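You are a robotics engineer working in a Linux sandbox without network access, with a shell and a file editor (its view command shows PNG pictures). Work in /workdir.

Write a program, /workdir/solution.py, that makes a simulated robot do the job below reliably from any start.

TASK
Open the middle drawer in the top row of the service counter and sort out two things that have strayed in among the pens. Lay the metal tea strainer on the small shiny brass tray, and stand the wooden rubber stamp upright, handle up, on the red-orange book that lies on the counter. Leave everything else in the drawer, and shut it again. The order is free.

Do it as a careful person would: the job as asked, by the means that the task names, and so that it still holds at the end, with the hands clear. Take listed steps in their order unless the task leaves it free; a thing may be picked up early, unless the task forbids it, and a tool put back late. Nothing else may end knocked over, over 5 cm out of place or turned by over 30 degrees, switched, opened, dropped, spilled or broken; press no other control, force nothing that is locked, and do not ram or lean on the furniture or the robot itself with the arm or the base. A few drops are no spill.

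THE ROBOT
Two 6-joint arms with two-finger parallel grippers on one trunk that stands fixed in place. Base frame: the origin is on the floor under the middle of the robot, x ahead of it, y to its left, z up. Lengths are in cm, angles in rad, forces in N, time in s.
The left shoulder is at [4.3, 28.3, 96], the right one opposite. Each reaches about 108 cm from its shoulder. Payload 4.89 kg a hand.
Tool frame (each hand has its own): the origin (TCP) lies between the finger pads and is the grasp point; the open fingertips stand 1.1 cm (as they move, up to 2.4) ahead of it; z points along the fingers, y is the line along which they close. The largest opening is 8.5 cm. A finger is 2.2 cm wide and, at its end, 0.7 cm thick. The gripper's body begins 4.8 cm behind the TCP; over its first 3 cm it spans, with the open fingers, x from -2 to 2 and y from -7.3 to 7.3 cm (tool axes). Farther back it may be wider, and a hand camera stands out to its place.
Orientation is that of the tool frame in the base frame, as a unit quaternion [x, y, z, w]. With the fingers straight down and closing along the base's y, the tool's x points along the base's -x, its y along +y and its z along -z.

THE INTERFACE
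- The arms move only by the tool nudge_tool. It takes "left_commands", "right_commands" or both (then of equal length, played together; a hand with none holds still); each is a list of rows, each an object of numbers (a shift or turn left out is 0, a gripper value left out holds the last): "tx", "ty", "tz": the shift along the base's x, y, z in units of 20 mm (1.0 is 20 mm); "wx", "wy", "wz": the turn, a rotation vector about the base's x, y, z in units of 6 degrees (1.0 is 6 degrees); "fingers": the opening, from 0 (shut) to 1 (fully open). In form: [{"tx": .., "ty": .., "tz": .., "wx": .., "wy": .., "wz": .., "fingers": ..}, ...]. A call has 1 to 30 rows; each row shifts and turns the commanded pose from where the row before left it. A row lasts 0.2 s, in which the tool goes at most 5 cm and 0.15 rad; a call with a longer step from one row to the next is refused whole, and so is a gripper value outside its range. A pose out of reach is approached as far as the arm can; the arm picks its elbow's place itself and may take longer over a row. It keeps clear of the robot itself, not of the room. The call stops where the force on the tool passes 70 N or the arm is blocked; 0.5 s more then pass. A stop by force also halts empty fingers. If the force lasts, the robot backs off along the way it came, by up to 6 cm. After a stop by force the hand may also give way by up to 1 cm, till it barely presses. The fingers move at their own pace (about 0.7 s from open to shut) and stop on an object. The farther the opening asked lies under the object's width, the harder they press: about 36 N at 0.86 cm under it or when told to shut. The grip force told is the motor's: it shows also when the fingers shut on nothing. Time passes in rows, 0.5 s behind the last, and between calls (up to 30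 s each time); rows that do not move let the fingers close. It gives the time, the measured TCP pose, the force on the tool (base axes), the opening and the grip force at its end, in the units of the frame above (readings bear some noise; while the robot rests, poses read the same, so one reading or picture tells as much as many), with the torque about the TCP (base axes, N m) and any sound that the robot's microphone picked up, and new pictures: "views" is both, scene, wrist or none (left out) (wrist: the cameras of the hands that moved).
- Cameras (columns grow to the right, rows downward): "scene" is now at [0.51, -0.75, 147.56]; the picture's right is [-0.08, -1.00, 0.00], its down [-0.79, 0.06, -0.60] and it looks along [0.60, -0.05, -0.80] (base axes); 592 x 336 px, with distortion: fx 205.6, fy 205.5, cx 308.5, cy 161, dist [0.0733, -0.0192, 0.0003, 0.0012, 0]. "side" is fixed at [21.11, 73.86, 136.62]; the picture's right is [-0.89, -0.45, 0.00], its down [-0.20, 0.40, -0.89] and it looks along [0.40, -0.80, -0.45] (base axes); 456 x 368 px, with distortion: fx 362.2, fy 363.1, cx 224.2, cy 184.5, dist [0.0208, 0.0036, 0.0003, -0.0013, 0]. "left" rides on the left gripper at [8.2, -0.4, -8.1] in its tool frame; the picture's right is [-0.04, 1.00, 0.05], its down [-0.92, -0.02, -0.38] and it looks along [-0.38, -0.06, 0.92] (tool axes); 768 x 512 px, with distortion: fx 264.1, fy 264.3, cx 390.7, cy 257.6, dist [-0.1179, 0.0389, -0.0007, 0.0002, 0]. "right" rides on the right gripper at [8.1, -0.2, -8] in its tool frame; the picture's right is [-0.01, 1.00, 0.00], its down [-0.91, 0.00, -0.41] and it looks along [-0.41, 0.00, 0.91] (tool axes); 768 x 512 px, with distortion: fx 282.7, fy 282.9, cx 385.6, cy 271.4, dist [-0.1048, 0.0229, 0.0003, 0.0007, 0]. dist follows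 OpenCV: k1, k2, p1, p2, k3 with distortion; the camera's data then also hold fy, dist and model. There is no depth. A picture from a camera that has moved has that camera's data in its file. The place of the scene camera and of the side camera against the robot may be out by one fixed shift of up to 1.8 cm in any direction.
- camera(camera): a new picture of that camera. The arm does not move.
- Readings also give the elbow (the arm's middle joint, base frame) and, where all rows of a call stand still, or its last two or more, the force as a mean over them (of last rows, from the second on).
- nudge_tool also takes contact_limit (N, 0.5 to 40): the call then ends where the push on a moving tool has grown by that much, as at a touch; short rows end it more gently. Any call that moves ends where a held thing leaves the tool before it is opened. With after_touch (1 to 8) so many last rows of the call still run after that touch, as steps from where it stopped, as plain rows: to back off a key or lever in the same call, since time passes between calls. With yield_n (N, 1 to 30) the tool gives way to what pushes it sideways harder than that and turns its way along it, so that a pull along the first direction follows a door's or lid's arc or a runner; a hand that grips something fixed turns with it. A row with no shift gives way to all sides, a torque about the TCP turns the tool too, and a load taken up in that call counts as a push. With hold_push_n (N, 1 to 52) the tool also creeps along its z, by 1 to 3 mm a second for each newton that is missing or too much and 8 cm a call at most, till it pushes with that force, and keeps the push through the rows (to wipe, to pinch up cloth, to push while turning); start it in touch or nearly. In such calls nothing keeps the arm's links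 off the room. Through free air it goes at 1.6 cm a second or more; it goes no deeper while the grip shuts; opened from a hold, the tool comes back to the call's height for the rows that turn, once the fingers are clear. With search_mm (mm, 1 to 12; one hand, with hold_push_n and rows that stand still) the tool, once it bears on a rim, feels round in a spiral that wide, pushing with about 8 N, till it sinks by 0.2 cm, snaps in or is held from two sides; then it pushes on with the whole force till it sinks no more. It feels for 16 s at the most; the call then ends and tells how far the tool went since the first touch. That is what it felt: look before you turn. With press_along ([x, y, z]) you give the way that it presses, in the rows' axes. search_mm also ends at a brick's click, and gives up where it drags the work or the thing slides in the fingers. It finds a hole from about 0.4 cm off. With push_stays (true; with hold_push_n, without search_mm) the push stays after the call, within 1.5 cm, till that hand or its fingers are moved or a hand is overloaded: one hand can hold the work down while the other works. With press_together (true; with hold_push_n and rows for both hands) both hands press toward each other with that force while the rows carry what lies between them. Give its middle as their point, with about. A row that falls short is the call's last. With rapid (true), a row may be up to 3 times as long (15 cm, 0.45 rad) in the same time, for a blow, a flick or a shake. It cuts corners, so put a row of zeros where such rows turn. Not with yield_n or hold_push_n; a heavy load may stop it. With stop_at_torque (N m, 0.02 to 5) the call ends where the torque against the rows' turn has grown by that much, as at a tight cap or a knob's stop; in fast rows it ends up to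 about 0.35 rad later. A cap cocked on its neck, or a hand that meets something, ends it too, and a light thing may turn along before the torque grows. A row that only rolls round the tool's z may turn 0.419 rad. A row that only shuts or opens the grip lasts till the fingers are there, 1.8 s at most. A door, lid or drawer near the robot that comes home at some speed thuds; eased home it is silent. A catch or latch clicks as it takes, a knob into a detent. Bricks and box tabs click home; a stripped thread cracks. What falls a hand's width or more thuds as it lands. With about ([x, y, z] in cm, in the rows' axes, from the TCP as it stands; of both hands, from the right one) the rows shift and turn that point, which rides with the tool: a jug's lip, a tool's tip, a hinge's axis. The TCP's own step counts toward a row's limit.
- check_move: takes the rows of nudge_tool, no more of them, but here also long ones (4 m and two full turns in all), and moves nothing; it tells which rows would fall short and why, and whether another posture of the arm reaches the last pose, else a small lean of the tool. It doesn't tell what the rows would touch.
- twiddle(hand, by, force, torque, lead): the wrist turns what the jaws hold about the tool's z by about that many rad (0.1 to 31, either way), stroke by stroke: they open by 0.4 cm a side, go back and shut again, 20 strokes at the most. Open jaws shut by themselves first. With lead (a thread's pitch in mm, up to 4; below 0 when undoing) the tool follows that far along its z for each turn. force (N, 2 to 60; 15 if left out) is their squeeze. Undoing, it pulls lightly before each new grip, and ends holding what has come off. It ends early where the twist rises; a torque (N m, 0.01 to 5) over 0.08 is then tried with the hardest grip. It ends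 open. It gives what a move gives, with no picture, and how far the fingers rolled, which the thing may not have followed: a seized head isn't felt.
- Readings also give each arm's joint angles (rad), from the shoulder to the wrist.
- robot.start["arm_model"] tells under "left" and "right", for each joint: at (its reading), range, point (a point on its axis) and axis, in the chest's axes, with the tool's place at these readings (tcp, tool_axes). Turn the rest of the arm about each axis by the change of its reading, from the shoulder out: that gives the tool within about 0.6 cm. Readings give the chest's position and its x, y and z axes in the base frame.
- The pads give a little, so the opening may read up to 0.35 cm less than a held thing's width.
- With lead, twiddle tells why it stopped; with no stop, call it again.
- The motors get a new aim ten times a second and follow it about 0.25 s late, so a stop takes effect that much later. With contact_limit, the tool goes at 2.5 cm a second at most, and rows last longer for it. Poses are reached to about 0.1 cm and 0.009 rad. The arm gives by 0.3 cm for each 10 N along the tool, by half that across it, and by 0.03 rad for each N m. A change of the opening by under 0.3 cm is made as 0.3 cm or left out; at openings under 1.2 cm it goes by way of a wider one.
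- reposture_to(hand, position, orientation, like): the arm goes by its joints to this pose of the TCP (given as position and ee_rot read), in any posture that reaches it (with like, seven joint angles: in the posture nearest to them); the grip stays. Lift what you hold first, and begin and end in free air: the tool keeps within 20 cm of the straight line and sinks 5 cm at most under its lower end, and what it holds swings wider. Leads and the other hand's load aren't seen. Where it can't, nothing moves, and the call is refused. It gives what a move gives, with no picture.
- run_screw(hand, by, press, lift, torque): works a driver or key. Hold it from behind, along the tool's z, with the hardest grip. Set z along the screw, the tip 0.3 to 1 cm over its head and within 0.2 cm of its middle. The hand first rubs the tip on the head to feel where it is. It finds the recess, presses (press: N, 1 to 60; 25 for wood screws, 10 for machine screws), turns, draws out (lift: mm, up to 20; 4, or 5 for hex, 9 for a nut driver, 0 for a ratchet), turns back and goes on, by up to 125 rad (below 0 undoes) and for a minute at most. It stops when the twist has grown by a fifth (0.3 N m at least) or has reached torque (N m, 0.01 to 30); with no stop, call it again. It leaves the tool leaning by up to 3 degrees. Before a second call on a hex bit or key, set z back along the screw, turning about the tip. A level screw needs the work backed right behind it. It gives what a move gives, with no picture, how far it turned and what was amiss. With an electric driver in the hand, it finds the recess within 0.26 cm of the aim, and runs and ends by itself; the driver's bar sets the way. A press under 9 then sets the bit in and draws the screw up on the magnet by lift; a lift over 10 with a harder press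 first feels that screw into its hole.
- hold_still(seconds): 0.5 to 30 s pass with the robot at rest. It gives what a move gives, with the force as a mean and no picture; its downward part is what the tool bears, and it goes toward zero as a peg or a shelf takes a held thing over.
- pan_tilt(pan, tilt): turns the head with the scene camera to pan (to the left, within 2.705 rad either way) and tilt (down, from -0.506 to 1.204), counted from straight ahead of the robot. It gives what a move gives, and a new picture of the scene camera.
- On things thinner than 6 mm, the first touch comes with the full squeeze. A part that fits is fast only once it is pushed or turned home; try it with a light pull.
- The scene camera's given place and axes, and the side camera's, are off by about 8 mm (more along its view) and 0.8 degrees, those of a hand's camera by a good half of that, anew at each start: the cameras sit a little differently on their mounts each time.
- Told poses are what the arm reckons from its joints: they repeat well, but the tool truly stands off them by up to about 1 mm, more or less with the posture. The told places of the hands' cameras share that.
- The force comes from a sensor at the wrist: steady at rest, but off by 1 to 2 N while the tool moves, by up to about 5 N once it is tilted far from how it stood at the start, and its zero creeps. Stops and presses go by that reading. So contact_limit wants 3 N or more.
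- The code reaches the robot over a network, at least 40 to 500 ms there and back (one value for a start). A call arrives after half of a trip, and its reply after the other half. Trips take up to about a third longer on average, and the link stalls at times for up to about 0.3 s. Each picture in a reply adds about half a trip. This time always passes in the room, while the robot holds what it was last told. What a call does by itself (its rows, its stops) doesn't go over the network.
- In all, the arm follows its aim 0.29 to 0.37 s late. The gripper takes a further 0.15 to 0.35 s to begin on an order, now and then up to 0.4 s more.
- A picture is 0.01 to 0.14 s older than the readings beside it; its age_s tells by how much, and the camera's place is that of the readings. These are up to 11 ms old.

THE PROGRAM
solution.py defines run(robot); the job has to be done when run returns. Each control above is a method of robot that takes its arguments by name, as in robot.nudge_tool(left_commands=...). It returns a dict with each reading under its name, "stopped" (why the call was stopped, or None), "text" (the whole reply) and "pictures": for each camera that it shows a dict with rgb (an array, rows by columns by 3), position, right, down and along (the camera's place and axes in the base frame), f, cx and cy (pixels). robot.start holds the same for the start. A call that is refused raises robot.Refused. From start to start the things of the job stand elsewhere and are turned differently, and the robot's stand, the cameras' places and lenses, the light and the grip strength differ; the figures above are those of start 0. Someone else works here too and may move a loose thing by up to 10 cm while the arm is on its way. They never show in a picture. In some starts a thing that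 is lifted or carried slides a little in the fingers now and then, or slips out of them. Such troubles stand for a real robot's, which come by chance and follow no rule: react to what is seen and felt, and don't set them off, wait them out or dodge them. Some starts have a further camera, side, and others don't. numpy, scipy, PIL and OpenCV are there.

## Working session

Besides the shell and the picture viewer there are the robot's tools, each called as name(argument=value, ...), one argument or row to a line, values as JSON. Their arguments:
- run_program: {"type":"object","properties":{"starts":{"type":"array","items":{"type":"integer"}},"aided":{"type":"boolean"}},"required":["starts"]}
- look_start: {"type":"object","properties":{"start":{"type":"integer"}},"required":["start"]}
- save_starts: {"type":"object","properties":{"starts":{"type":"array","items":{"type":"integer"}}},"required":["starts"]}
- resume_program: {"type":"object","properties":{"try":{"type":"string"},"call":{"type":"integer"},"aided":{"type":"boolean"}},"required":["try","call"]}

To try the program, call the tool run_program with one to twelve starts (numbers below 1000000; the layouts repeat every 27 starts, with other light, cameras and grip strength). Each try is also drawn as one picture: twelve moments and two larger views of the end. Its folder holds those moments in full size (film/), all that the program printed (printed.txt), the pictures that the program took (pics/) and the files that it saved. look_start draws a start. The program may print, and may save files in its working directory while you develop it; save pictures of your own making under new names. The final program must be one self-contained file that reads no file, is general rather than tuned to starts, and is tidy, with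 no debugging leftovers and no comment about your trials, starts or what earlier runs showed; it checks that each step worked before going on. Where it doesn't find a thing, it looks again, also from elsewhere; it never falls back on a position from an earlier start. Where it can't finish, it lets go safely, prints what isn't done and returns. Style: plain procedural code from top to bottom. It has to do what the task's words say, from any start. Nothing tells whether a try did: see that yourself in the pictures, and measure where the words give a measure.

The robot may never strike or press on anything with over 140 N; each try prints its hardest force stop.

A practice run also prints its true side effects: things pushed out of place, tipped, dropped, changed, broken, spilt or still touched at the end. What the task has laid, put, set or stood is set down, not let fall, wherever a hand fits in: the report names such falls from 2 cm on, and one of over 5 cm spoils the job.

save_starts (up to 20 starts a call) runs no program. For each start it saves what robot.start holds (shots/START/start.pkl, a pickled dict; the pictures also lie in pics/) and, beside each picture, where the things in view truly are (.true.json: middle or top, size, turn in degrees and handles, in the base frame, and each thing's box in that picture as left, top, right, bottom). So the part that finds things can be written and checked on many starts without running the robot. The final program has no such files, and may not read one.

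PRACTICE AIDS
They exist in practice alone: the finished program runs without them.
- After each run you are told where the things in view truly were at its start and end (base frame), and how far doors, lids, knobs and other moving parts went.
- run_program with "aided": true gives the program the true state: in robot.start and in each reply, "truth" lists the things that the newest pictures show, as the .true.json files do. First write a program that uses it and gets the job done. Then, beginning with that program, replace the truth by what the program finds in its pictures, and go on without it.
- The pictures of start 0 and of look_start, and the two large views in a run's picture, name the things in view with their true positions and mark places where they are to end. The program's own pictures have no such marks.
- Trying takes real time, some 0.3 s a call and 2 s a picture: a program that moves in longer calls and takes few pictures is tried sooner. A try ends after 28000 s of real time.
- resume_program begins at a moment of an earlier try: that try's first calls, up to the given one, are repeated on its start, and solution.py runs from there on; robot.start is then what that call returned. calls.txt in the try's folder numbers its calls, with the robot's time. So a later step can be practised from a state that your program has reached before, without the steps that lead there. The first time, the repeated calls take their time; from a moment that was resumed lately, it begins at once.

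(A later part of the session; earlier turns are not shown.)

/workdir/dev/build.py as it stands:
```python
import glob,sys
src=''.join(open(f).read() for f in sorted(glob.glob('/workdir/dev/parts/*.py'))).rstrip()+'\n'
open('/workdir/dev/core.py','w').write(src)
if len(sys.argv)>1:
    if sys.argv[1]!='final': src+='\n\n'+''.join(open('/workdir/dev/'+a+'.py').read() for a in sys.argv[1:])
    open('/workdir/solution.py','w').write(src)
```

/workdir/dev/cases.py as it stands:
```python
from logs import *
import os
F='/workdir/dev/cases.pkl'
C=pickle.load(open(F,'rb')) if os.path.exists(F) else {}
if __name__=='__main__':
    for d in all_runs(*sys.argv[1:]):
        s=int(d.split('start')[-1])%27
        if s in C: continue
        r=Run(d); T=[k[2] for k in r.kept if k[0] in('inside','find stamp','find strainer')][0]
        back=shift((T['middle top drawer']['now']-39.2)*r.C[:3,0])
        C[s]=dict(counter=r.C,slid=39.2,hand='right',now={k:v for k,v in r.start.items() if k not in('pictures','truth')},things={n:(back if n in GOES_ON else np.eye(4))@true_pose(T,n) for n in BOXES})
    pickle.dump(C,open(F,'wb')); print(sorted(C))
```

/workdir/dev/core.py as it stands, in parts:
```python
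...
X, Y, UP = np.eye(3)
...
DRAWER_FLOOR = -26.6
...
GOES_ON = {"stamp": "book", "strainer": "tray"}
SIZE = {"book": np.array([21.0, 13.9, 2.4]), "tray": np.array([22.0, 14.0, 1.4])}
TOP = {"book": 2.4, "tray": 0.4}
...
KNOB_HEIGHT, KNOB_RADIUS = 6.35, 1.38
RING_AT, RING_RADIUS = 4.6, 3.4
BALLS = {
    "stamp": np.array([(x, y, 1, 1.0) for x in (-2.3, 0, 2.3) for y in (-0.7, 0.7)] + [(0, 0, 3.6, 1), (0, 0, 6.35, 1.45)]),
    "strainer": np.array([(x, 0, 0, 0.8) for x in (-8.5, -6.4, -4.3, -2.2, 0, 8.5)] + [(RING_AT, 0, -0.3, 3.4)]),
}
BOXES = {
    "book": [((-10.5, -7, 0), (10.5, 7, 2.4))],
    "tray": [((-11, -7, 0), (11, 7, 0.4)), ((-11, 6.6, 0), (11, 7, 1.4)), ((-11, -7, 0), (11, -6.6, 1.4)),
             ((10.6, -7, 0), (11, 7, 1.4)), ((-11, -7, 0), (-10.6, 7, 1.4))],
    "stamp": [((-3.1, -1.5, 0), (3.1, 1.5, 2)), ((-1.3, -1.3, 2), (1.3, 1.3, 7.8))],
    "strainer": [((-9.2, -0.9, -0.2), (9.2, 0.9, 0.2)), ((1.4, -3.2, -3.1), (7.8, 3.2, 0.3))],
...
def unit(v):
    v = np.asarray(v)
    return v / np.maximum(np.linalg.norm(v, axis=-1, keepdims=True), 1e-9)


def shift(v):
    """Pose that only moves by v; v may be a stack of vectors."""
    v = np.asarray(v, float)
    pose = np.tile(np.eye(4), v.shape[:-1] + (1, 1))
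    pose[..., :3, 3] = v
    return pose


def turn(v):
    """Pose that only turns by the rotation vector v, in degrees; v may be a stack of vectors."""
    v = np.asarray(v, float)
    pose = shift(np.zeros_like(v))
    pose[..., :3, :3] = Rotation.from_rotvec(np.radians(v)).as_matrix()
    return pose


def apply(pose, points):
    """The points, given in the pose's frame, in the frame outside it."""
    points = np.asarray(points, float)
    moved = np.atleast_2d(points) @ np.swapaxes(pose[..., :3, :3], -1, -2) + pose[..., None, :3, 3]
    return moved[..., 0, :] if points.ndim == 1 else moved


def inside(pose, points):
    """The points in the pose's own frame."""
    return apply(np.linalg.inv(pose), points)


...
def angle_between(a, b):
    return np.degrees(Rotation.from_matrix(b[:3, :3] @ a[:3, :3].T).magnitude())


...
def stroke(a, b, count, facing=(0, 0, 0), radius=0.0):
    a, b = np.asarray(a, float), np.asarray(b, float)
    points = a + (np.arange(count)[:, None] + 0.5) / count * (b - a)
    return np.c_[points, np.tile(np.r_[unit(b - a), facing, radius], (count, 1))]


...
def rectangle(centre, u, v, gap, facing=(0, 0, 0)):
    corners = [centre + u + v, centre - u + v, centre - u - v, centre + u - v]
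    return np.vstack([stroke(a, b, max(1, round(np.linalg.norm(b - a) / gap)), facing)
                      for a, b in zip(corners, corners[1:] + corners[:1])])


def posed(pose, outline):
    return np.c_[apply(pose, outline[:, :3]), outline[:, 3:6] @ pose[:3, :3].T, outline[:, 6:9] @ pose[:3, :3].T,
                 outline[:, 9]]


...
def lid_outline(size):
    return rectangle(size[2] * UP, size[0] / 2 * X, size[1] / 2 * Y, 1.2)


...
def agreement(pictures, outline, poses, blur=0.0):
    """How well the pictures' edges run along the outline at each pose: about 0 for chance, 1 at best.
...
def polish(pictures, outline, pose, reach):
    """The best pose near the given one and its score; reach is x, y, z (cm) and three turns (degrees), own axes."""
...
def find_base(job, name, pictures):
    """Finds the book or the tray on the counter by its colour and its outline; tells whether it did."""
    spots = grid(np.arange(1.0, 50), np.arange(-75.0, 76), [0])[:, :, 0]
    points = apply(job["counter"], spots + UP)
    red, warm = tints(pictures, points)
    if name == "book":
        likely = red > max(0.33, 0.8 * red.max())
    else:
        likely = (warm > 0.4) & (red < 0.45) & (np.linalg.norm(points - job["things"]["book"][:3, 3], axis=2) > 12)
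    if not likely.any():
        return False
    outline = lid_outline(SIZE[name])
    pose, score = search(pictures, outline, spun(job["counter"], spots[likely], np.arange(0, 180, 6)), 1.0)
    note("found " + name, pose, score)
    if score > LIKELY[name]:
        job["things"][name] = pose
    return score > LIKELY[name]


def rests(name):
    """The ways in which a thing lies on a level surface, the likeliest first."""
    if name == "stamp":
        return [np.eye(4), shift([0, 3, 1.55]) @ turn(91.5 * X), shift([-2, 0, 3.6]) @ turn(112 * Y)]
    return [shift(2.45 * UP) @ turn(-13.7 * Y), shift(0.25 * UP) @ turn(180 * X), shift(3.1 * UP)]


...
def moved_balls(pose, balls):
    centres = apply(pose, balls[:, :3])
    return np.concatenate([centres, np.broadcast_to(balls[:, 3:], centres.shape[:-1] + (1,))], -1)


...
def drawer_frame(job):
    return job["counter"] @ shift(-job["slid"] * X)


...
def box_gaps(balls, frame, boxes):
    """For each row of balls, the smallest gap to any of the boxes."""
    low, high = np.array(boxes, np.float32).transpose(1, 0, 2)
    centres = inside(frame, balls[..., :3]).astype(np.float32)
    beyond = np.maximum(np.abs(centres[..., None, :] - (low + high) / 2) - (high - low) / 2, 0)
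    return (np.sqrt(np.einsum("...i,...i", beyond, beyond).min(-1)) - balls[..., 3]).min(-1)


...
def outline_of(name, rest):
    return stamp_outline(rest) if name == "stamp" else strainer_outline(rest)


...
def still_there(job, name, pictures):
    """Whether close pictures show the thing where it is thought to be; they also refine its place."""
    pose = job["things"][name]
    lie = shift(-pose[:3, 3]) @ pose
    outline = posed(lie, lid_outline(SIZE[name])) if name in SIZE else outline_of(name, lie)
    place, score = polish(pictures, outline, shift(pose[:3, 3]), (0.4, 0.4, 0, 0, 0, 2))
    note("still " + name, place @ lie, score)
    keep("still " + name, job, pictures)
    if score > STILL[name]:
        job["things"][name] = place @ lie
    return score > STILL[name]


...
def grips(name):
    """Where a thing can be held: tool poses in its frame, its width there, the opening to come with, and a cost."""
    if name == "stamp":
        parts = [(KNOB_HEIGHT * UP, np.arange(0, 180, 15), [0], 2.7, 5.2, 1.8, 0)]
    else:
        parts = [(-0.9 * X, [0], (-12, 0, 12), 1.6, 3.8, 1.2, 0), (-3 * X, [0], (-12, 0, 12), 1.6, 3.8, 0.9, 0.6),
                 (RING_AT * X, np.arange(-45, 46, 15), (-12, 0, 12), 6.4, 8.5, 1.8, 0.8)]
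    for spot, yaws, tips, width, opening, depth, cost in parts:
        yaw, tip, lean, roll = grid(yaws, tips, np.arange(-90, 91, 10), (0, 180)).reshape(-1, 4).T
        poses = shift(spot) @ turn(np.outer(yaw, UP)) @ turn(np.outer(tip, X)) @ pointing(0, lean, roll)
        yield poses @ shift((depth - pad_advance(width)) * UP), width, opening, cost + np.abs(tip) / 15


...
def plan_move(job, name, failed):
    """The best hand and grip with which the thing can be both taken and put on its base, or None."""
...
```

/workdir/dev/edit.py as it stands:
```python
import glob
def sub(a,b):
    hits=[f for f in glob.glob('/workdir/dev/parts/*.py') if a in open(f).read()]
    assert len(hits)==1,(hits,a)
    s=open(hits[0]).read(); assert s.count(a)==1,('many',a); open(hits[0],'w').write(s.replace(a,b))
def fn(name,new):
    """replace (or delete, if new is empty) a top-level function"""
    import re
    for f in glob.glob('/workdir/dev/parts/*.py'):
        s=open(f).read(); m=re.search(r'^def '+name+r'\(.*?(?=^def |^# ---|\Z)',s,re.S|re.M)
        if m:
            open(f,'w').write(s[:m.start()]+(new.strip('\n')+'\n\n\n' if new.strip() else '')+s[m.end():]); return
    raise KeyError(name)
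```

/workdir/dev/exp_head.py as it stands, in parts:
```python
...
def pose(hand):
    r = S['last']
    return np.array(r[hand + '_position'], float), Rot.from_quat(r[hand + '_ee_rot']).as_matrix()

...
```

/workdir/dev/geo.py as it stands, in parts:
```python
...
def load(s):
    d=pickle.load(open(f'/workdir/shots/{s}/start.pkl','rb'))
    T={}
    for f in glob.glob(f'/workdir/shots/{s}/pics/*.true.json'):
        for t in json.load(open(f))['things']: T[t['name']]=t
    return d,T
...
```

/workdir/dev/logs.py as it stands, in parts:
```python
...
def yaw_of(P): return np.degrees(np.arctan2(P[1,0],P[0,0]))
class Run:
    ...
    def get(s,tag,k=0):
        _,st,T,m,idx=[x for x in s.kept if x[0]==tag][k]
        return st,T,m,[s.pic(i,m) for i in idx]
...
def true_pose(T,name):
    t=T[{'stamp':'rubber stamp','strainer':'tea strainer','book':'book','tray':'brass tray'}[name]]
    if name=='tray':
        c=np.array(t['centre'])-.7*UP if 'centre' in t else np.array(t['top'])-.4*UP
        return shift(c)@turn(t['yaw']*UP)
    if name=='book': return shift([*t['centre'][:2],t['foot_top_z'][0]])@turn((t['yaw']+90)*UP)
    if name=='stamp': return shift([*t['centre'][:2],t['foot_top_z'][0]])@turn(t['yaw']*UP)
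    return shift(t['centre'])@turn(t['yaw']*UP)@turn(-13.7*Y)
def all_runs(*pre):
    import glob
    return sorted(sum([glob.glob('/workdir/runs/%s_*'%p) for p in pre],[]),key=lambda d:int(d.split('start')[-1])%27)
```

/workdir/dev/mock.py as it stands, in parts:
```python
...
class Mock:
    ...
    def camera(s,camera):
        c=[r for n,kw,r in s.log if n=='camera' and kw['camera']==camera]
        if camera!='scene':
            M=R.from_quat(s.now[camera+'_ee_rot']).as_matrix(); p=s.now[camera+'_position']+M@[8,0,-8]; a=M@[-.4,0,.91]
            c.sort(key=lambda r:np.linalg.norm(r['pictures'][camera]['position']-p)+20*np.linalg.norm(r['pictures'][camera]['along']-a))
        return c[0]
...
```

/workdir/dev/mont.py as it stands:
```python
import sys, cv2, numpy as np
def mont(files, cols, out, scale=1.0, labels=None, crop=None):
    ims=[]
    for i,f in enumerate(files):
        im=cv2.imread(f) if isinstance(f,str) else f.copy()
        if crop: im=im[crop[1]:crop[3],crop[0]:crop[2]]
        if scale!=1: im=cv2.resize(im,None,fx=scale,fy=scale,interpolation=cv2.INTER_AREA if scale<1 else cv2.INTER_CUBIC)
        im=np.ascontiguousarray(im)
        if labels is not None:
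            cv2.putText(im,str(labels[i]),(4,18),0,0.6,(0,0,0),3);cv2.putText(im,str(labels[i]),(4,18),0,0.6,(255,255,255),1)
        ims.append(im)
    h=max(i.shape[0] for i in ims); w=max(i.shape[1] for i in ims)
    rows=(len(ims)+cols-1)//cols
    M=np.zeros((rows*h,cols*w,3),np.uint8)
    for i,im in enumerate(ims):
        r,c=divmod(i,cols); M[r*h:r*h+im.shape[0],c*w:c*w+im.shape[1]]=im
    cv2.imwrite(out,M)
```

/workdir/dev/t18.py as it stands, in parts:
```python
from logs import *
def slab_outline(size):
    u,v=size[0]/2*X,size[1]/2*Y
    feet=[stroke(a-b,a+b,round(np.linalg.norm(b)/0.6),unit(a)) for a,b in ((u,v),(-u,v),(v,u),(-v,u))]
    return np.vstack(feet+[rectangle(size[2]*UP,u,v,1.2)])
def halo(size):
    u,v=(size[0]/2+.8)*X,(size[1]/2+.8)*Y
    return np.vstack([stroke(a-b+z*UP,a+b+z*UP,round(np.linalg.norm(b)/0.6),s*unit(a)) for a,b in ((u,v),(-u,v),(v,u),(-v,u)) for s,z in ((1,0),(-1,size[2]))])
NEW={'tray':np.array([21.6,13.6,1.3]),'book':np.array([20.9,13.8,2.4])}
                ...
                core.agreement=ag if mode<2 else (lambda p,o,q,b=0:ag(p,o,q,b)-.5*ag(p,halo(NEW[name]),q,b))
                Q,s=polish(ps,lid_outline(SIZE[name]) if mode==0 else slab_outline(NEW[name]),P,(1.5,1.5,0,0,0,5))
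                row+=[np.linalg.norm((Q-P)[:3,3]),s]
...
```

```bash
cd /workdir/dev && cat > t21.py <<'E'
from logs import *
F=pickle.load(open('fp0.pkl','rb'))+pickle.load(open('fp1.pkl','rb'))
for f in F:
    P,Q=f['true'],f['pose']; dist=np.linalg.norm((P-Q)[:3,3]); c=P[:3,0]@Q[:3,0]
    if f['name']=='stamp': c=abs(c)
    f['label']='true' if f['rest']==0 and dist<.8 and c>.98 else 'near' if dist<(6 if f['name']=='stamp' else 10) else 'false'
    job=f['job']; b=moved_balls(Q[None],BALLS[f['name']]); b[...,3]=0
    x=inside(drawer_frame(job),b[0,:,:3])
    f['ok']=f['set'][1]!=0 or ((x[:,0]>3.7)&(x[:,0]<49.5)&(abs(x[:,1])<22.9)).all()
def pos(x): return np.maximum(x,1e-3)
M={'strainer':{'plain':lambda f:f['score'],'ring':lambda f:f['parts'][0],'geo':lambda f:np.sqrt(pos(f['parts'][0])*pos(np.mean(f['parts'][1:3]))),'min':lambda f:min(f['parts'][:3]),
 'geo3':lambda f:(pos(f['parts'][0])*pos(np.mean(f['parts'][1:3]))*pos(f['parts'][3]))**(1/3),
 'sharp':lambda f:f['score']-f['blurred'],'album':lambda f:f['score']-(f['set'][1]!=0)*max(f['album'],0)},
 'stamp':{'plain':lambda f:f['score'],'knob':lambda f:f['parts'][0],'geo':lambda f:np.sqrt(pos(f['parts'][0])*pos(np.mean(f['parts'][1:4]))),'min':lambda f:min(f['parts'][0],np.mean(f['parts'][1:4])),
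 'geo4':lambda f:np.prod(pos(f['parts'][:4]))**.25,
 'sharp':lambda f:f['score']-f['blurred'],'album':lambda f:f['score']-(f['set'][1]!=0)*max(f['album'],0)}}
if __name__=='__main__':
 for name in M:
  for where in ('drawer','counter'):
    G=[f for f in F if f['name']==name and (f['set'][1]==0)==(where=='drawer') and f['ok']]
    tr={}
    for f in G:
        if f['label']=='true' and (where=='drawer' or name in f['set'][0]): tr.setdefault((f['d'],f['set']),f)
    print(name,where,len(tr),'ranks',[f['rank'] for f in tr.values()])
    for m,fn in M[name].items():
        print('  %-6s'%m,'true',np.sort([fn(f) for f in tr.values()])[[0,1,2,len(tr)//2]],*[x for lab,rs in (('false',[0]),('false',[1,2]),('near',[1,2])) for x in (lab+str(rs[0]),np.sort([fn(f) for f in G if f['label']==lab and f['rest'] in rs])[::-1][[0,2,8]])])
E
python3 t21.py
```

```text
strainer drawer 17 ranks [0, 0, 0, 0, 0, 0, 0, 0, 0, 0, 0, 0, 0, 0, 0, 0, 0]
  plain  true [0.43 0.44 0.52 0.58] false0 [0.33 0.31 0.29] false1 [0.38 0.37 0.36] near1 [0.52 0.49 0.45]
  ring   true [0.37 0.38 0.51 0.57] false0 [0.21 0.2  0.17] false1 [0.32 0.23 0.21] near1 [0.54 0.54 0.53]
  geo    true [0.35 0.42 0.48 0.58] false0 [0.3  0.29 0.28] false1 [0.34 0.33 0.32] near1 [0.55 0.5  0.44]
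  min    true [0.2  0.37 0.38 0.52] false0 [0.21 0.19 0.17] false1 [0.23 0.22 0.2 ] near1 [0.5  0.47 0.33]
  geo3   true [0.07 0.23 0.34 0.48] false0 [0.24 0.22 0.18] false1 [0.28 0.25 0.23] near1 [0.41 0.37 0.34]
  sharp  true [0.18 0.22 0.23 0.27] false0 [0.11 0.09 0.08] false1 [0.17 0.17 0.15] near1 [0.25 0.19 0.18]
  album  true [0.43 0.44 0.52 0.58] false0 [0.33 0.31 0.29] false1 [0.38 0.37 0.36] near1 [0.52 0.49 0.45]
strainer counter 17 ranks [0, 1, 10, 0, 0, 0, 0, 0, 0, 0, 0, 0, 0, 0, 0, 0, 0]
  plain  true [0.51 0.51 0.53 0.61] false0 [0.55 0.51 0.47] false1 [0.5  0.48 0.47] near1 [0.59 0.53 0.48]
  ring   true [0.5  0.51 0.53 0.57] false0 [0.41 0.38 0.35] false1 [0.41 0.37 0.36] near1 [0.6  0.6  0.59]
  geo    true [0.51 0.52 0.53 0.64] false0 [0.58 0.54 0.51] false1 [0.53 0.5  0.48] near1 [0.6  0.51 0.46]
  min    true [0.42 0.46 0.5  0.57] false0 [0.41 0.38 0.35] false1 [0.41 0.37 0.36] near1 [0.56 0.47 0.39]
  geo3   true [0.4  0.42 0.44 0.54] false0 [0.47 0.45 0.39] false1 [0.42 0.4  0.36] near1 [0.57 0.5  0.43]
  sharp  true [0.2  0.21 0.22 0.26] false0 [0.13 0.12 0.12] false1 [0.19 0.17 0.16] near1 [0.22 0.19 0.17]
  album  true [0.42 0.46 0.48 0.54] false0 [0.21 0.19 0.17] false1 [0.23 0.22 0.18] near1 [0.46 0.44 0.41]
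stamp drawer 17 ranks [0, 0, 0, 0, 0, 0, 0, 0, 0, 0, 0, 0, 0, 0, 0, 0, 0]
  plain  true [0.35 0.37 0.37 0.42] false0 [0.26 0.25 0.24] false1 [0.29 0.27 0.26] near1 [0.27 0.26 0.24]
  knob   true [0.3  0.34 0.37 0.43] false0 [0.22 0.2  0.16] false1 [0.4  0.33 0.29] near1 [0.37 0.33 0.26]
  geo    true [0.35 0.35 0.36 0.43] false0 [0.21 0.19 0.17] false1 [0.26 0.24 0.22] near1 [0.23 0.22 0.19]
  min    true [0.3  0.34 0.35 0.39] false0 [0.17 0.17 0.16] false1 [0.25 0.22 0.2 ] near1 [0.19 0.19 0.15]
  geo4   true [0.11 0.31 0.31 0.37] false0 [0.24 0.19 0.18] false1 [0.24 0.22 0.2 ] near1 [0.28 0.23 0.19]
  sharp  true [0.19 0.23 0.24 0.28] false0 [0.14 0.14 0.13] false1 [0.17 0.16 0.15] near1 [0.18 0.16 0.14]
  album  true [0.35 0.37 0.37 0.42] false0 [0.26 0.25 0.24] false1 [0.29 0.27 0.26] near1 [0.27 0.26 0.24]
stamp counter 17 ranks [0, 0, 0, 0, 2, 0, 0, 0, 0, 0, 0, 0, 2, 0, 0, 0, 0]
  plain  true [0.32 0.32 0.34 0.39] false0 [0.29 0.28 0.27] false1 [0.35 0.32 0.29] near1 [0.27 0.24 0.21]
  knob   true [0.24 0.25 0.26 0.32] false0 [0.45 0.44 0.43] false1 [0.43 0.39 0.38] near1 [0.38 0.33 0.27]
  geo    true [0.3  0.3  0.31 0.34] false0 [0.3  0.29 0.23] false1 [0.33 0.3  0.27] near1 [0.24 0.23 0.19]
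  min    true [0.24 0.25 0.26 0.3 ] false0 [0.3  0.25 0.22] false1 [0.3  0.27 0.24] near1 [0.21 0.19 0.16]
  geo4   true [0.09 0.09 0.2  0.32] false0 [0.25 0.24 0.19] false1 [0.29 0.28 0.26] near1 [0.24 0.2  0.16]
  sharp  true [0.21 0.21 0.22 0.25] false0 [0.14 0.14 0.13] false1 [0.22 0.19 0.16] near1 [0.18 0.14 0.12]
  album  true [0.32 0.32 0.33 0.37] false0 [0.18 0.17 0.17] false1 [0.25 0.24 0.21] near1 [0.22 0.2  0.17]
```

```bash
cd /workdir/dev && cat > t22.py <<'E'
from t21 import *
for name in M:
    G=[f for f in F if f['name']==name and f['ok']]
    tr={}
    for f in G:
        if f['label']=='true' and (f['set'][1]==0 or name in f['set'][0]): tr.setdefault((f['d'],f['set']),f)
    print(name)
    for a,b in ((0,1),(.3,1),(.5,1),(.5,.5),(.7,1),(1,1),(1,.5)):
        fn=lambda f:f['score']-a*f['blurred']-b*(f['set'][1]!=0)*max(f['album'],0)
        marg=np.sort([fn(t)-max(fn(f) for f in G if (f['d'],f['set'])==k and f['rest']>0) for k,t in tr.items()])[:3]
        print('  %.1f %.1f'%(a,b),'true',np.sort([fn(f) for f in tr.values()])[[0,1,2,len(tr)//2]],*[x for lab,rs in (('false',[0]),('false',[1]),('false',[2]),('near',[1,2])) for x in (lab+str(rs[0]),np.sort([fn(f) for f in G if f['label']==lab and f['rest'] in rs])[::-1][[0,2]])],marg)
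E
python3 t22.py
```

```text
strainer
  0.0 1.0 true [0.42 0.43 0.44 0.56] false0 [0.33 0.31] false1 [0.38 0.37] false2 [0.32 0.32] near1 [0.52 0.49] [0.06 0.07 0.08]
  0.3 1.0 true [0.33 0.37 0.37 0.46] false0 [0.25 0.24] false1 [0.32 0.3 ] false2 [0.25 0.24] near1 [0.44 0.4 ] [0.06 0.06 0.07]
  0.5 1.0 true [0.27 0.31 0.31 0.4 ] false0 [0.2  0.19] false1 [0.27 0.26] false2 [0.2  0.19] near1 [0.38 0.34] [0.05 0.05 0.06]
  0.5 0.5 true [0.31 0.32 0.33 0.42] false0 [0.2  0.19] false1 [0.27 0.26] false2 [0.2  0.19] near1 [0.38 0.34] [0.05 0.06 0.07]
  0.7 1.0 true [0.21 0.25 0.26 0.33] false0 [0.16 0.15] false1 [0.23 0.22] false2 [0.15 0.14] near1 [0.33 0.28] [0.04 0.04 0.05]
  1.0 1.0 true [0.13 0.14 0.15 0.24] false0 [0.11 0.09] false1 [0.17 0.17] false2 [0.09 0.07] near1 [0.25 0.19] [-0.    0.01  0.02]
  1.0 0.5 true [0.17 0.18 0.18 0.25] false0 [0.11 0.09] false1 [0.17 0.17] false2 [0.09 0.07] near1 [0.25 0.19] [0.02 0.03 0.04]
stamp
  0.0 1.0 true [0.32 0.32 0.33 0.39] false0 [0.26 0.25] false1 [0.29 0.22] false2 [0.28 0.27] near1 [0.27 0.26] [0.09 0.09 0.11]
  0.3 1.0 true [0.29 0.29 0.29 0.35] false0 [0.22 0.21] false1 [0.25 0.2 ] false2 [0.24 0.23] near1 [0.24 0.22] [0.08 0.1  0.1 ]
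  0.5 1.0 true [0.26 0.27 0.27 0.32] false0 [0.19 0.19] false1 [0.23 0.18] false2 [0.21 0.21] near1 [0.22 0.2 ] [0.07 0.09 0.1 ]
  0.5 0.5 true [0.27 0.27 0.27 0.33] false0 [0.19 0.19] false1 [0.23 0.19] false2 [0.21 0.21] near1 [0.22 0.2 ] [0.07 0.09 0.09]
  0.7 1.0 true [0.24 0.24 0.24 0.29] false0 [0.17 0.17] false1 [0.2  0.16] false2 [0.19 0.19] near1 [0.21 0.18] [0.06 0.09 0.1 ]
  1.0 1.0 true [0.19 0.2  0.21 0.25] false0 [0.14 0.14] false1 [0.17 0.14] false2 [0.16 0.16] near1 [0.18 0.16] [0.05 0.08 0.08]
  1.0 0.5 true [0.19 0.21 0.21 0.26] false0 [0.14 0.14] false1 [0.17 0.15] false2 [0.16 0.16] near1 [0.18 0.16] [0.05 0.07 0.08]
```

```bash
cd /workdir/dev && cat > e1.py <<'E'
from edit import *
fn('lid_outline','''
def slab_outline(size):
    """The upper edges of a book or a tray, and the feet of the sides that look at the camera."""
    u, v = size[0] / 2 * X, size[1] / 2 * Y
    feet = [stroke(a - b, a + b, round(np.linalg.norm(b) / 0.6), unit(a)) for a, b in ((u, v), (-u, v), (v, u), (-v, u))]
    return np.vstack(feet + [rectangle(size[2] * UP, u, v, 1.2)])
''')
sub('outline = lid_outline(SIZE[name])','outline = slab_outline(SIZE[name])')
sub('posed(lie, lid_outline(SIZE[name]))','posed(lie, slab_outline(SIZE[name]))')
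sub('SIZE = {"book": np.array([21.0, 13.9, 2.4]), "tray": np.array([22.0, 14.0, 1.4])}','SIZE = {"book": np.array([20.9, 13.8, 2.4]), "tray": np.array([21.6, 13.6, 1.3])}')
E
python3 e1.py && python3 build.py && cat > t23.py <<'E'
from logs import *
rng=np.random.default_rng(0)
def chk(name,pose,ps):
    lie=shift(-pose[:3,3])@pose
    o=posed(lie,slab_outline(SIZE[name])) if name in SIZE else outline_of(name,lie)
    place,score=polish(ps,o,shift(pose[:3,3]),(0.4,0.4,0,0,0,2))
    al=np.abs(o[:,3:6]@lie[:3,0])>.7
    h=[agreement(ps,o[m],place[None])[0] for m in (al,~al)]
    return score,min(h),score-.5*agreement(ps,o,place[None],.8)[0]
for name in BOXES:
    t=[];f=[]
    for d in all_runs('011','012'):
        r=Run(d)
        for k in range(1 if name in SIZE else 2):
            st,T,m,ps=r.get('still '+name,k); P=true_pose(T,name); Q=st['things'][name].copy(); Q[:2,3]=P[:2,3]
            t.append(chk(name,Q,ps))
            for dist in (2,3,5,8):
                a=rng.uniform(0,7); R=shift(Q[:3,3]+dist*np.array([np.cos(a),np.sin(a),0]))@turn(rng.uniform(-20,20)*UP)@shift(-Q[:3,3])@Q
                f.append(chk(name,R,ps))
    t,f=np.sort(t,0),np.sort(f,0)[::-1]
    for i,l in enumerate(('plain','min','sharp')): print(name,l,'true',t[[0,1,2,len(t)//2],i],'false',f[[0,1,4,12,len(f)//2],i])
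E
python3 t23.py
```

```text
book plain true [0.59 0.59 0.61 0.66] false [0.55 0.41 0.31 0.21 0.11]
book min true [0.21 0.23 0.3  0.57] false [0.29 0.24 0.21 0.13 0.06]
book sharp true [0.46 0.46 0.49 0.54] false [0.5  0.36 0.24 0.16 0.1 ]
tray plain true [0.52 0.56 0.62 0.74] false [0.52 0.51 0.42 0.31 0.19]
tray min true [0.2  0.53 0.6  0.65] false [0.32 0.3  0.27 0.19 0.07]
tray sharp true [0.42 0.42 0.45 0.54] false [0.39 0.36 0.29 0.21 0.15]
stamp plain true [0.21 0.3  0.3  0.46] false [0.32 0.31 0.23 0.19 0.1 ]
stamp min true [0.15 0.24 0.26 0.42] false [0.28 0.27 0.19 0.13 0.04]
stamp sharp true [0.2  0.26 0.27 0.4 ] false [0.29 0.27 0.21 0.16 0.09]
strainer plain true [0.4  0.45 0.5  0.59] false [0.43 0.4  0.35 0.31 0.16]
strainer min true [0.35 0.42 0.43 0.53] false [0.41 0.38 0.28 0.25 0.09]
strainer sharp true [0.33 0.38 0.43 0.49] false [0.31 0.3  0.28 0.25 0.12]
```

```bash
cd /workdir/dev && cat > t24.py <<'E'
from cases import *
import time,collections
rng=np.random.default_rng(int(sys.argv[1]))
last=[]
core.note=lambda *a:last.append(a)
def rand_pose(job,name,ri,where):
    while True:
        if where=='moved':
            P=job['things'][name]; a=rng.uniform(0,7); d=rng.uniform(3,10)
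            Q=shift(P[:3,3]+d*np.array([np.cos(a),np.sin(a),0]))@turn(rng.uniform(-30,30)*UP)@shift(-P[:3,3])@P
        elif where=='drawer': Q=drawer_frame(job)@shift([rng.uniform(4,40),rng.uniform(-23,23),DRAWER_FLOOR])@turn(rng.uniform(0,360)*UP)@rests(name)[ri]
        else:
            B=inside(job['counter'],job['things'][GOES_ON[name]][:3,3]); s=rng.uniform(0,1)
            p=np.array([4+s*(B[0]-4),B[1]*(.5+.5*s),0])+[*rng.normal(0,4,2),0]
            if p[0]<4: continue
            Q=job['counter']@shift(p)@turn(rng.uniform(0,360)*UP)@rests(name)[ri]
            for b in SIZE:
                if (np.abs(inside(job['things'][b],Q[:3,3]))<SIZE[b]/2)[:2].all(): Q=shift(TOP[b]*UP)@Q
            bl=moved_balls(Q[None],BALLS[name]); bl[...,3]=0.1
            if min(box_gaps(bl,job['things'][b],BOXES[b])[0] for b in SIZE)>0: return Q
            continue
        x=inside(drawer_frame(job),apply(Q,BALLS[name][:,:3])); r=BALLS[name][:,3]
        o=[n for n in GOES_ON if n!=name][0]
        if ((x[:,0]-r>3.7)&(x[:,0]+r<49.5)&(abs(x[:,1])+r<22.9)).all() and box_gaps(moved_balls(Q[None],BALLS[name]),job['things'][o],BOXES[o])[0]>0: return Q
if __name__=='__main__':
  for spec in sys.argv[2:]:
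    name,ri,where=spec.split(','); ri=int(ri); cnt=collections.Counter(); bad=[]; t=time.time()
    for s,j in list(sorted(C.items()))*2:
        job=dict(j,things=dict(j['things']))
        if name=='strainer': job['things']['stamp']=job['things']['book']@shift(2.4*UP)
        job['things'][name]=Q=rand_pose(job,name,ri,where)
        p=plan_move(job,name,[]); a=last[-1]
        k=('ok' if a[3]<20 else 'via') if p else 'no take' if a[2]==0 else 'no place' if a[3]==0 else 'no route'
        cnt[k]+=1
        if not p: bad.append('%d:%s%s'%(s,k[3],np.r_[inside(drawer_frame(job) if where!='counter' else job['counter'],Q[:3,3])[:2],yaw_of(np.linalg.inv(job['counter'])@Q)].round().astype(int)))
    print(spec,dict(cnt),'%.0fs'%(time.time()-t),*bad[:14],flush=True)
E
python3 t24.py 0 stamp,0,moved stamp,0,drawer stamp,0,counter stamp,1,counter > o0.txt 2>&1 & python3 t24.py 1 strainer,0,moved strainer,0,drawer strainer,0,counter > o1.txt 2>&1; wait; cat o0.txt o1.txt
```

```text
stamp,0,moved {'ok': 54} 80s
stamp,0,drawer {'ok': 54} 78s
stamp,0,counter {'ok': 54} 75s
stamp,1,counter {'no take': 51, 'ok': 3} 6s 0:t[10 11 26] 1:t[ 11  15 132] 2:t[28 27 11] 3:t[  4  13 119] 4:t[ 4 17 54] 5:t[21 19 81] 6:t[ 24  16 143] 7:t[  9   6 168] 8:t[  26   16 -102] 9:t[18 25 44] 11:t[ 11   9 -76] 12:t[11 16 -8] 13:t[  25   18 -127] 14:t[ 10   6 -66]
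strainer,0,moved {'ok': 52, 'no take': 2} 34s 11:t[ 25 -19 175] 24:t[  27  -18 -177]
strainer,0,drawer {'ok': 54} 41s
strainer,0,counter {'ok': 54} 31s
```

```bash
cd /workdir/dev && cat > e2.py <<'E'
from edit import *
sub('''        parts = [(KNOB_HEIGHT * UP, np.arange(0, 180, 15), [0], 2.7, 5.2, 1.8, 0)]
    else:
        parts = [(-0.9 * X, [0], (-12, 0, 12), 1.6, 3.8, 1.2, 0), (-3 * X, [0], (-12, 0, 12), 1.6, 3.8, 0.9, 0.6),
                 (RING_AT * X, np.arange(-45, 46, 15), (-12, 0, 12), 6.4, 8.5, 1.8, 0.8)]''',
'''        parts = [(KNOB_HEIGHT * UP, np.arange(0, 180, 15), [0], 2.7, 5.2, depth, 4 * (1.8 - depth))
                 for depth in (1.8, 1.0, 0.8, 0.6)]
    else:
        tips = (-22, -12, 0, 12, 22)
        parts = [(-0.9 * X, [0], tips, 1.6, 3.8, 1.2, 0), (-3 * X, [0], tips, 1.6, 3.8, 0.9, 0.6),
                 (RING_AT * X, np.arange(-45, 46, 15), tips, 6.4, 8.5, 1.8, 0.8)]''')
E
python3 e2.py; python3 build.py; python3 t24.py 0 stamp,1,counter stamp,1,drawer > o0.txt 2>&1 & python3 t24.py 1 strainer,0,moved stamp,2,counter strainer,1,counter > o1.txt 2>&1; wait; cat o0.txt o1.txt
```

```text
stamp,1,counter {'no take': 17, 'ok': 34, 'no place': 3} 33s 0:t[17 19  6] 3:p[19 14 63] 4:t[ 21  15 152] 7:p[  7   9 112] 8:t[ 21  19 122] 10:t[ 8 11 86] 11:t[26 12 54] 21:p[21 15 84] 25:t[21 20 24] 26:t[ 24  18 155] 0:t[26 17 87] 1:t[ 10   9 104] 3:t[ 19   5 -55] 8:t[24 17 97]
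stamp,1,drawer {'no take': 25, 'ok': 21, 'no place': 8} 21s 0:t[ 8 -1  0] 1:t[28 18 50] 5:p[ 39   1 -49] 9:t[36  7 14] 12:t[ 15 -17 141] 15:t[  12   14 -157] 17:p[26 -7 63] 18:p[ 26  -8 119] 19:t[  38  -17 -176] 20:t[29  3 80] 22:t[  12    3 -109] 23:t[  12   -9 -102] 24:t[33 -7 86] 25:t[ 33   1 172]
strainer,0,moved {'ok': 52, 'no take': 2} 44s 11:t[ 25 -19 175] 24:t[  27  -18 -177]
stamp,2,counter {'no take': 24, 'ok': 10, 'no place': 20} 18s 0:t[ 25  17 117] 2:p[  6  12 154] 3:p[ 32  12 -12] 4:t[   4    2 -168] 6:t[  21   14 -156] 7:p[ 27  11 -54] 8:t[ 26  16 -80] 10:t[ 11  16 -90] 12:t[ 13  12 -78] 13:t[ 26  20 110] 14:t[  26   14 -109] 15:p[ 18   9 100] 16:t[ 13  10 -71] 17:p[13 12 44]
strainer,1,counter {'no take': 54} 4s 0:t[  5 -21  -3] 1:t[ 17 -14  81] 2:t[  8 -17  64] 3:t[  9  -8 128] 4:t[ 12  -2 -46] 5:t[ 9 -5 84] 6:t[  6 -38 -61] 7:t[ 27   0 141] 8:t[  9 -31 121] 9:t[ 13  -3 133] 10:t[ 16 -19 -28] 11:t[  9 -28 -86] 12:t[   4   -9 -141] 13:t[  16   -7 -175]
```

```bash
cd /workdir/dev && cat > t25.py <<'E'
from logs import *
for name in GOES_ON:
    rows=[]
    for d in all_runs('011','012'):
        r=Run(d)
        for k in (0,-1):
            st,T,m,ps=r.get('find '+name,k); P=true_pose(T,name)@np.linalg.inv(rests(name)[0])
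            o=outline_of(name,rests(name)[0])
            Q,s=polish(ps,o,P,(.7,.7,0,0,0,6)); R,s2=polish(ps,o,Q,(.7,.7,1,10,10,4))
            B=Q@shift([.3,-.3,-1])@turn([6,12,0]); B,s3=polish(ps,o,B,(.7,.7,0,0,0,6)); B,s4=polish(ps,o,B,(.7,.7,1,10,10,4))
            g=apply(rests(name)[0],KNOB_HEIGHT*UP if name=='stamp' else 0*UP)
            rows.append([s2-s,angle_between(Q,R),np.linalg.norm(apply(Q,g)-apply(R,g)),s4-s3,s4-s,angle_between(Q,B),np.linalg.norm(apply(Q,g)-apply(B,g))])
    print(name,'gain angle dist | tilted gain, lack, angle, dist'); print(np.percentile(rows,[0,25,50,90,100],axis=0))
E
python3 t25.py
```

```text
stamp gain angle dist | tilted gain, lack, angle, dist
[[ 0.    0.28  0.01  0.04 -0.    0.47  0.03]
 [ 0.01  0.87  0.08  0.13  0.    1.14  0.09]
 [ 0.01  1.59  0.17  0.18  0.01  1.96  0.13]
 [ 0.02  3.56  0.24  0.26  0.02  4.77  0.26]
 [ 0.04  4.33  0.28  0.3   0.04  6.89  0.34]]
strainer gain angle dist | tilted gain, lack, angle, dist
[[ 0.    0.85  0.05  0.09  0.    0.91  0.06]
 [ 0.01  3.24  0.21  0.15  0.01  2.79  0.21]
 [ 0.02  3.93  0.28  0.18  0.02  4.67  0.31]
 [ 0.03  9.59  0.58  0.26  0.03 11.01  0.56]
 [ 0.09 12.36  0.72  0.37  0.09 14.38  0.85]]
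```

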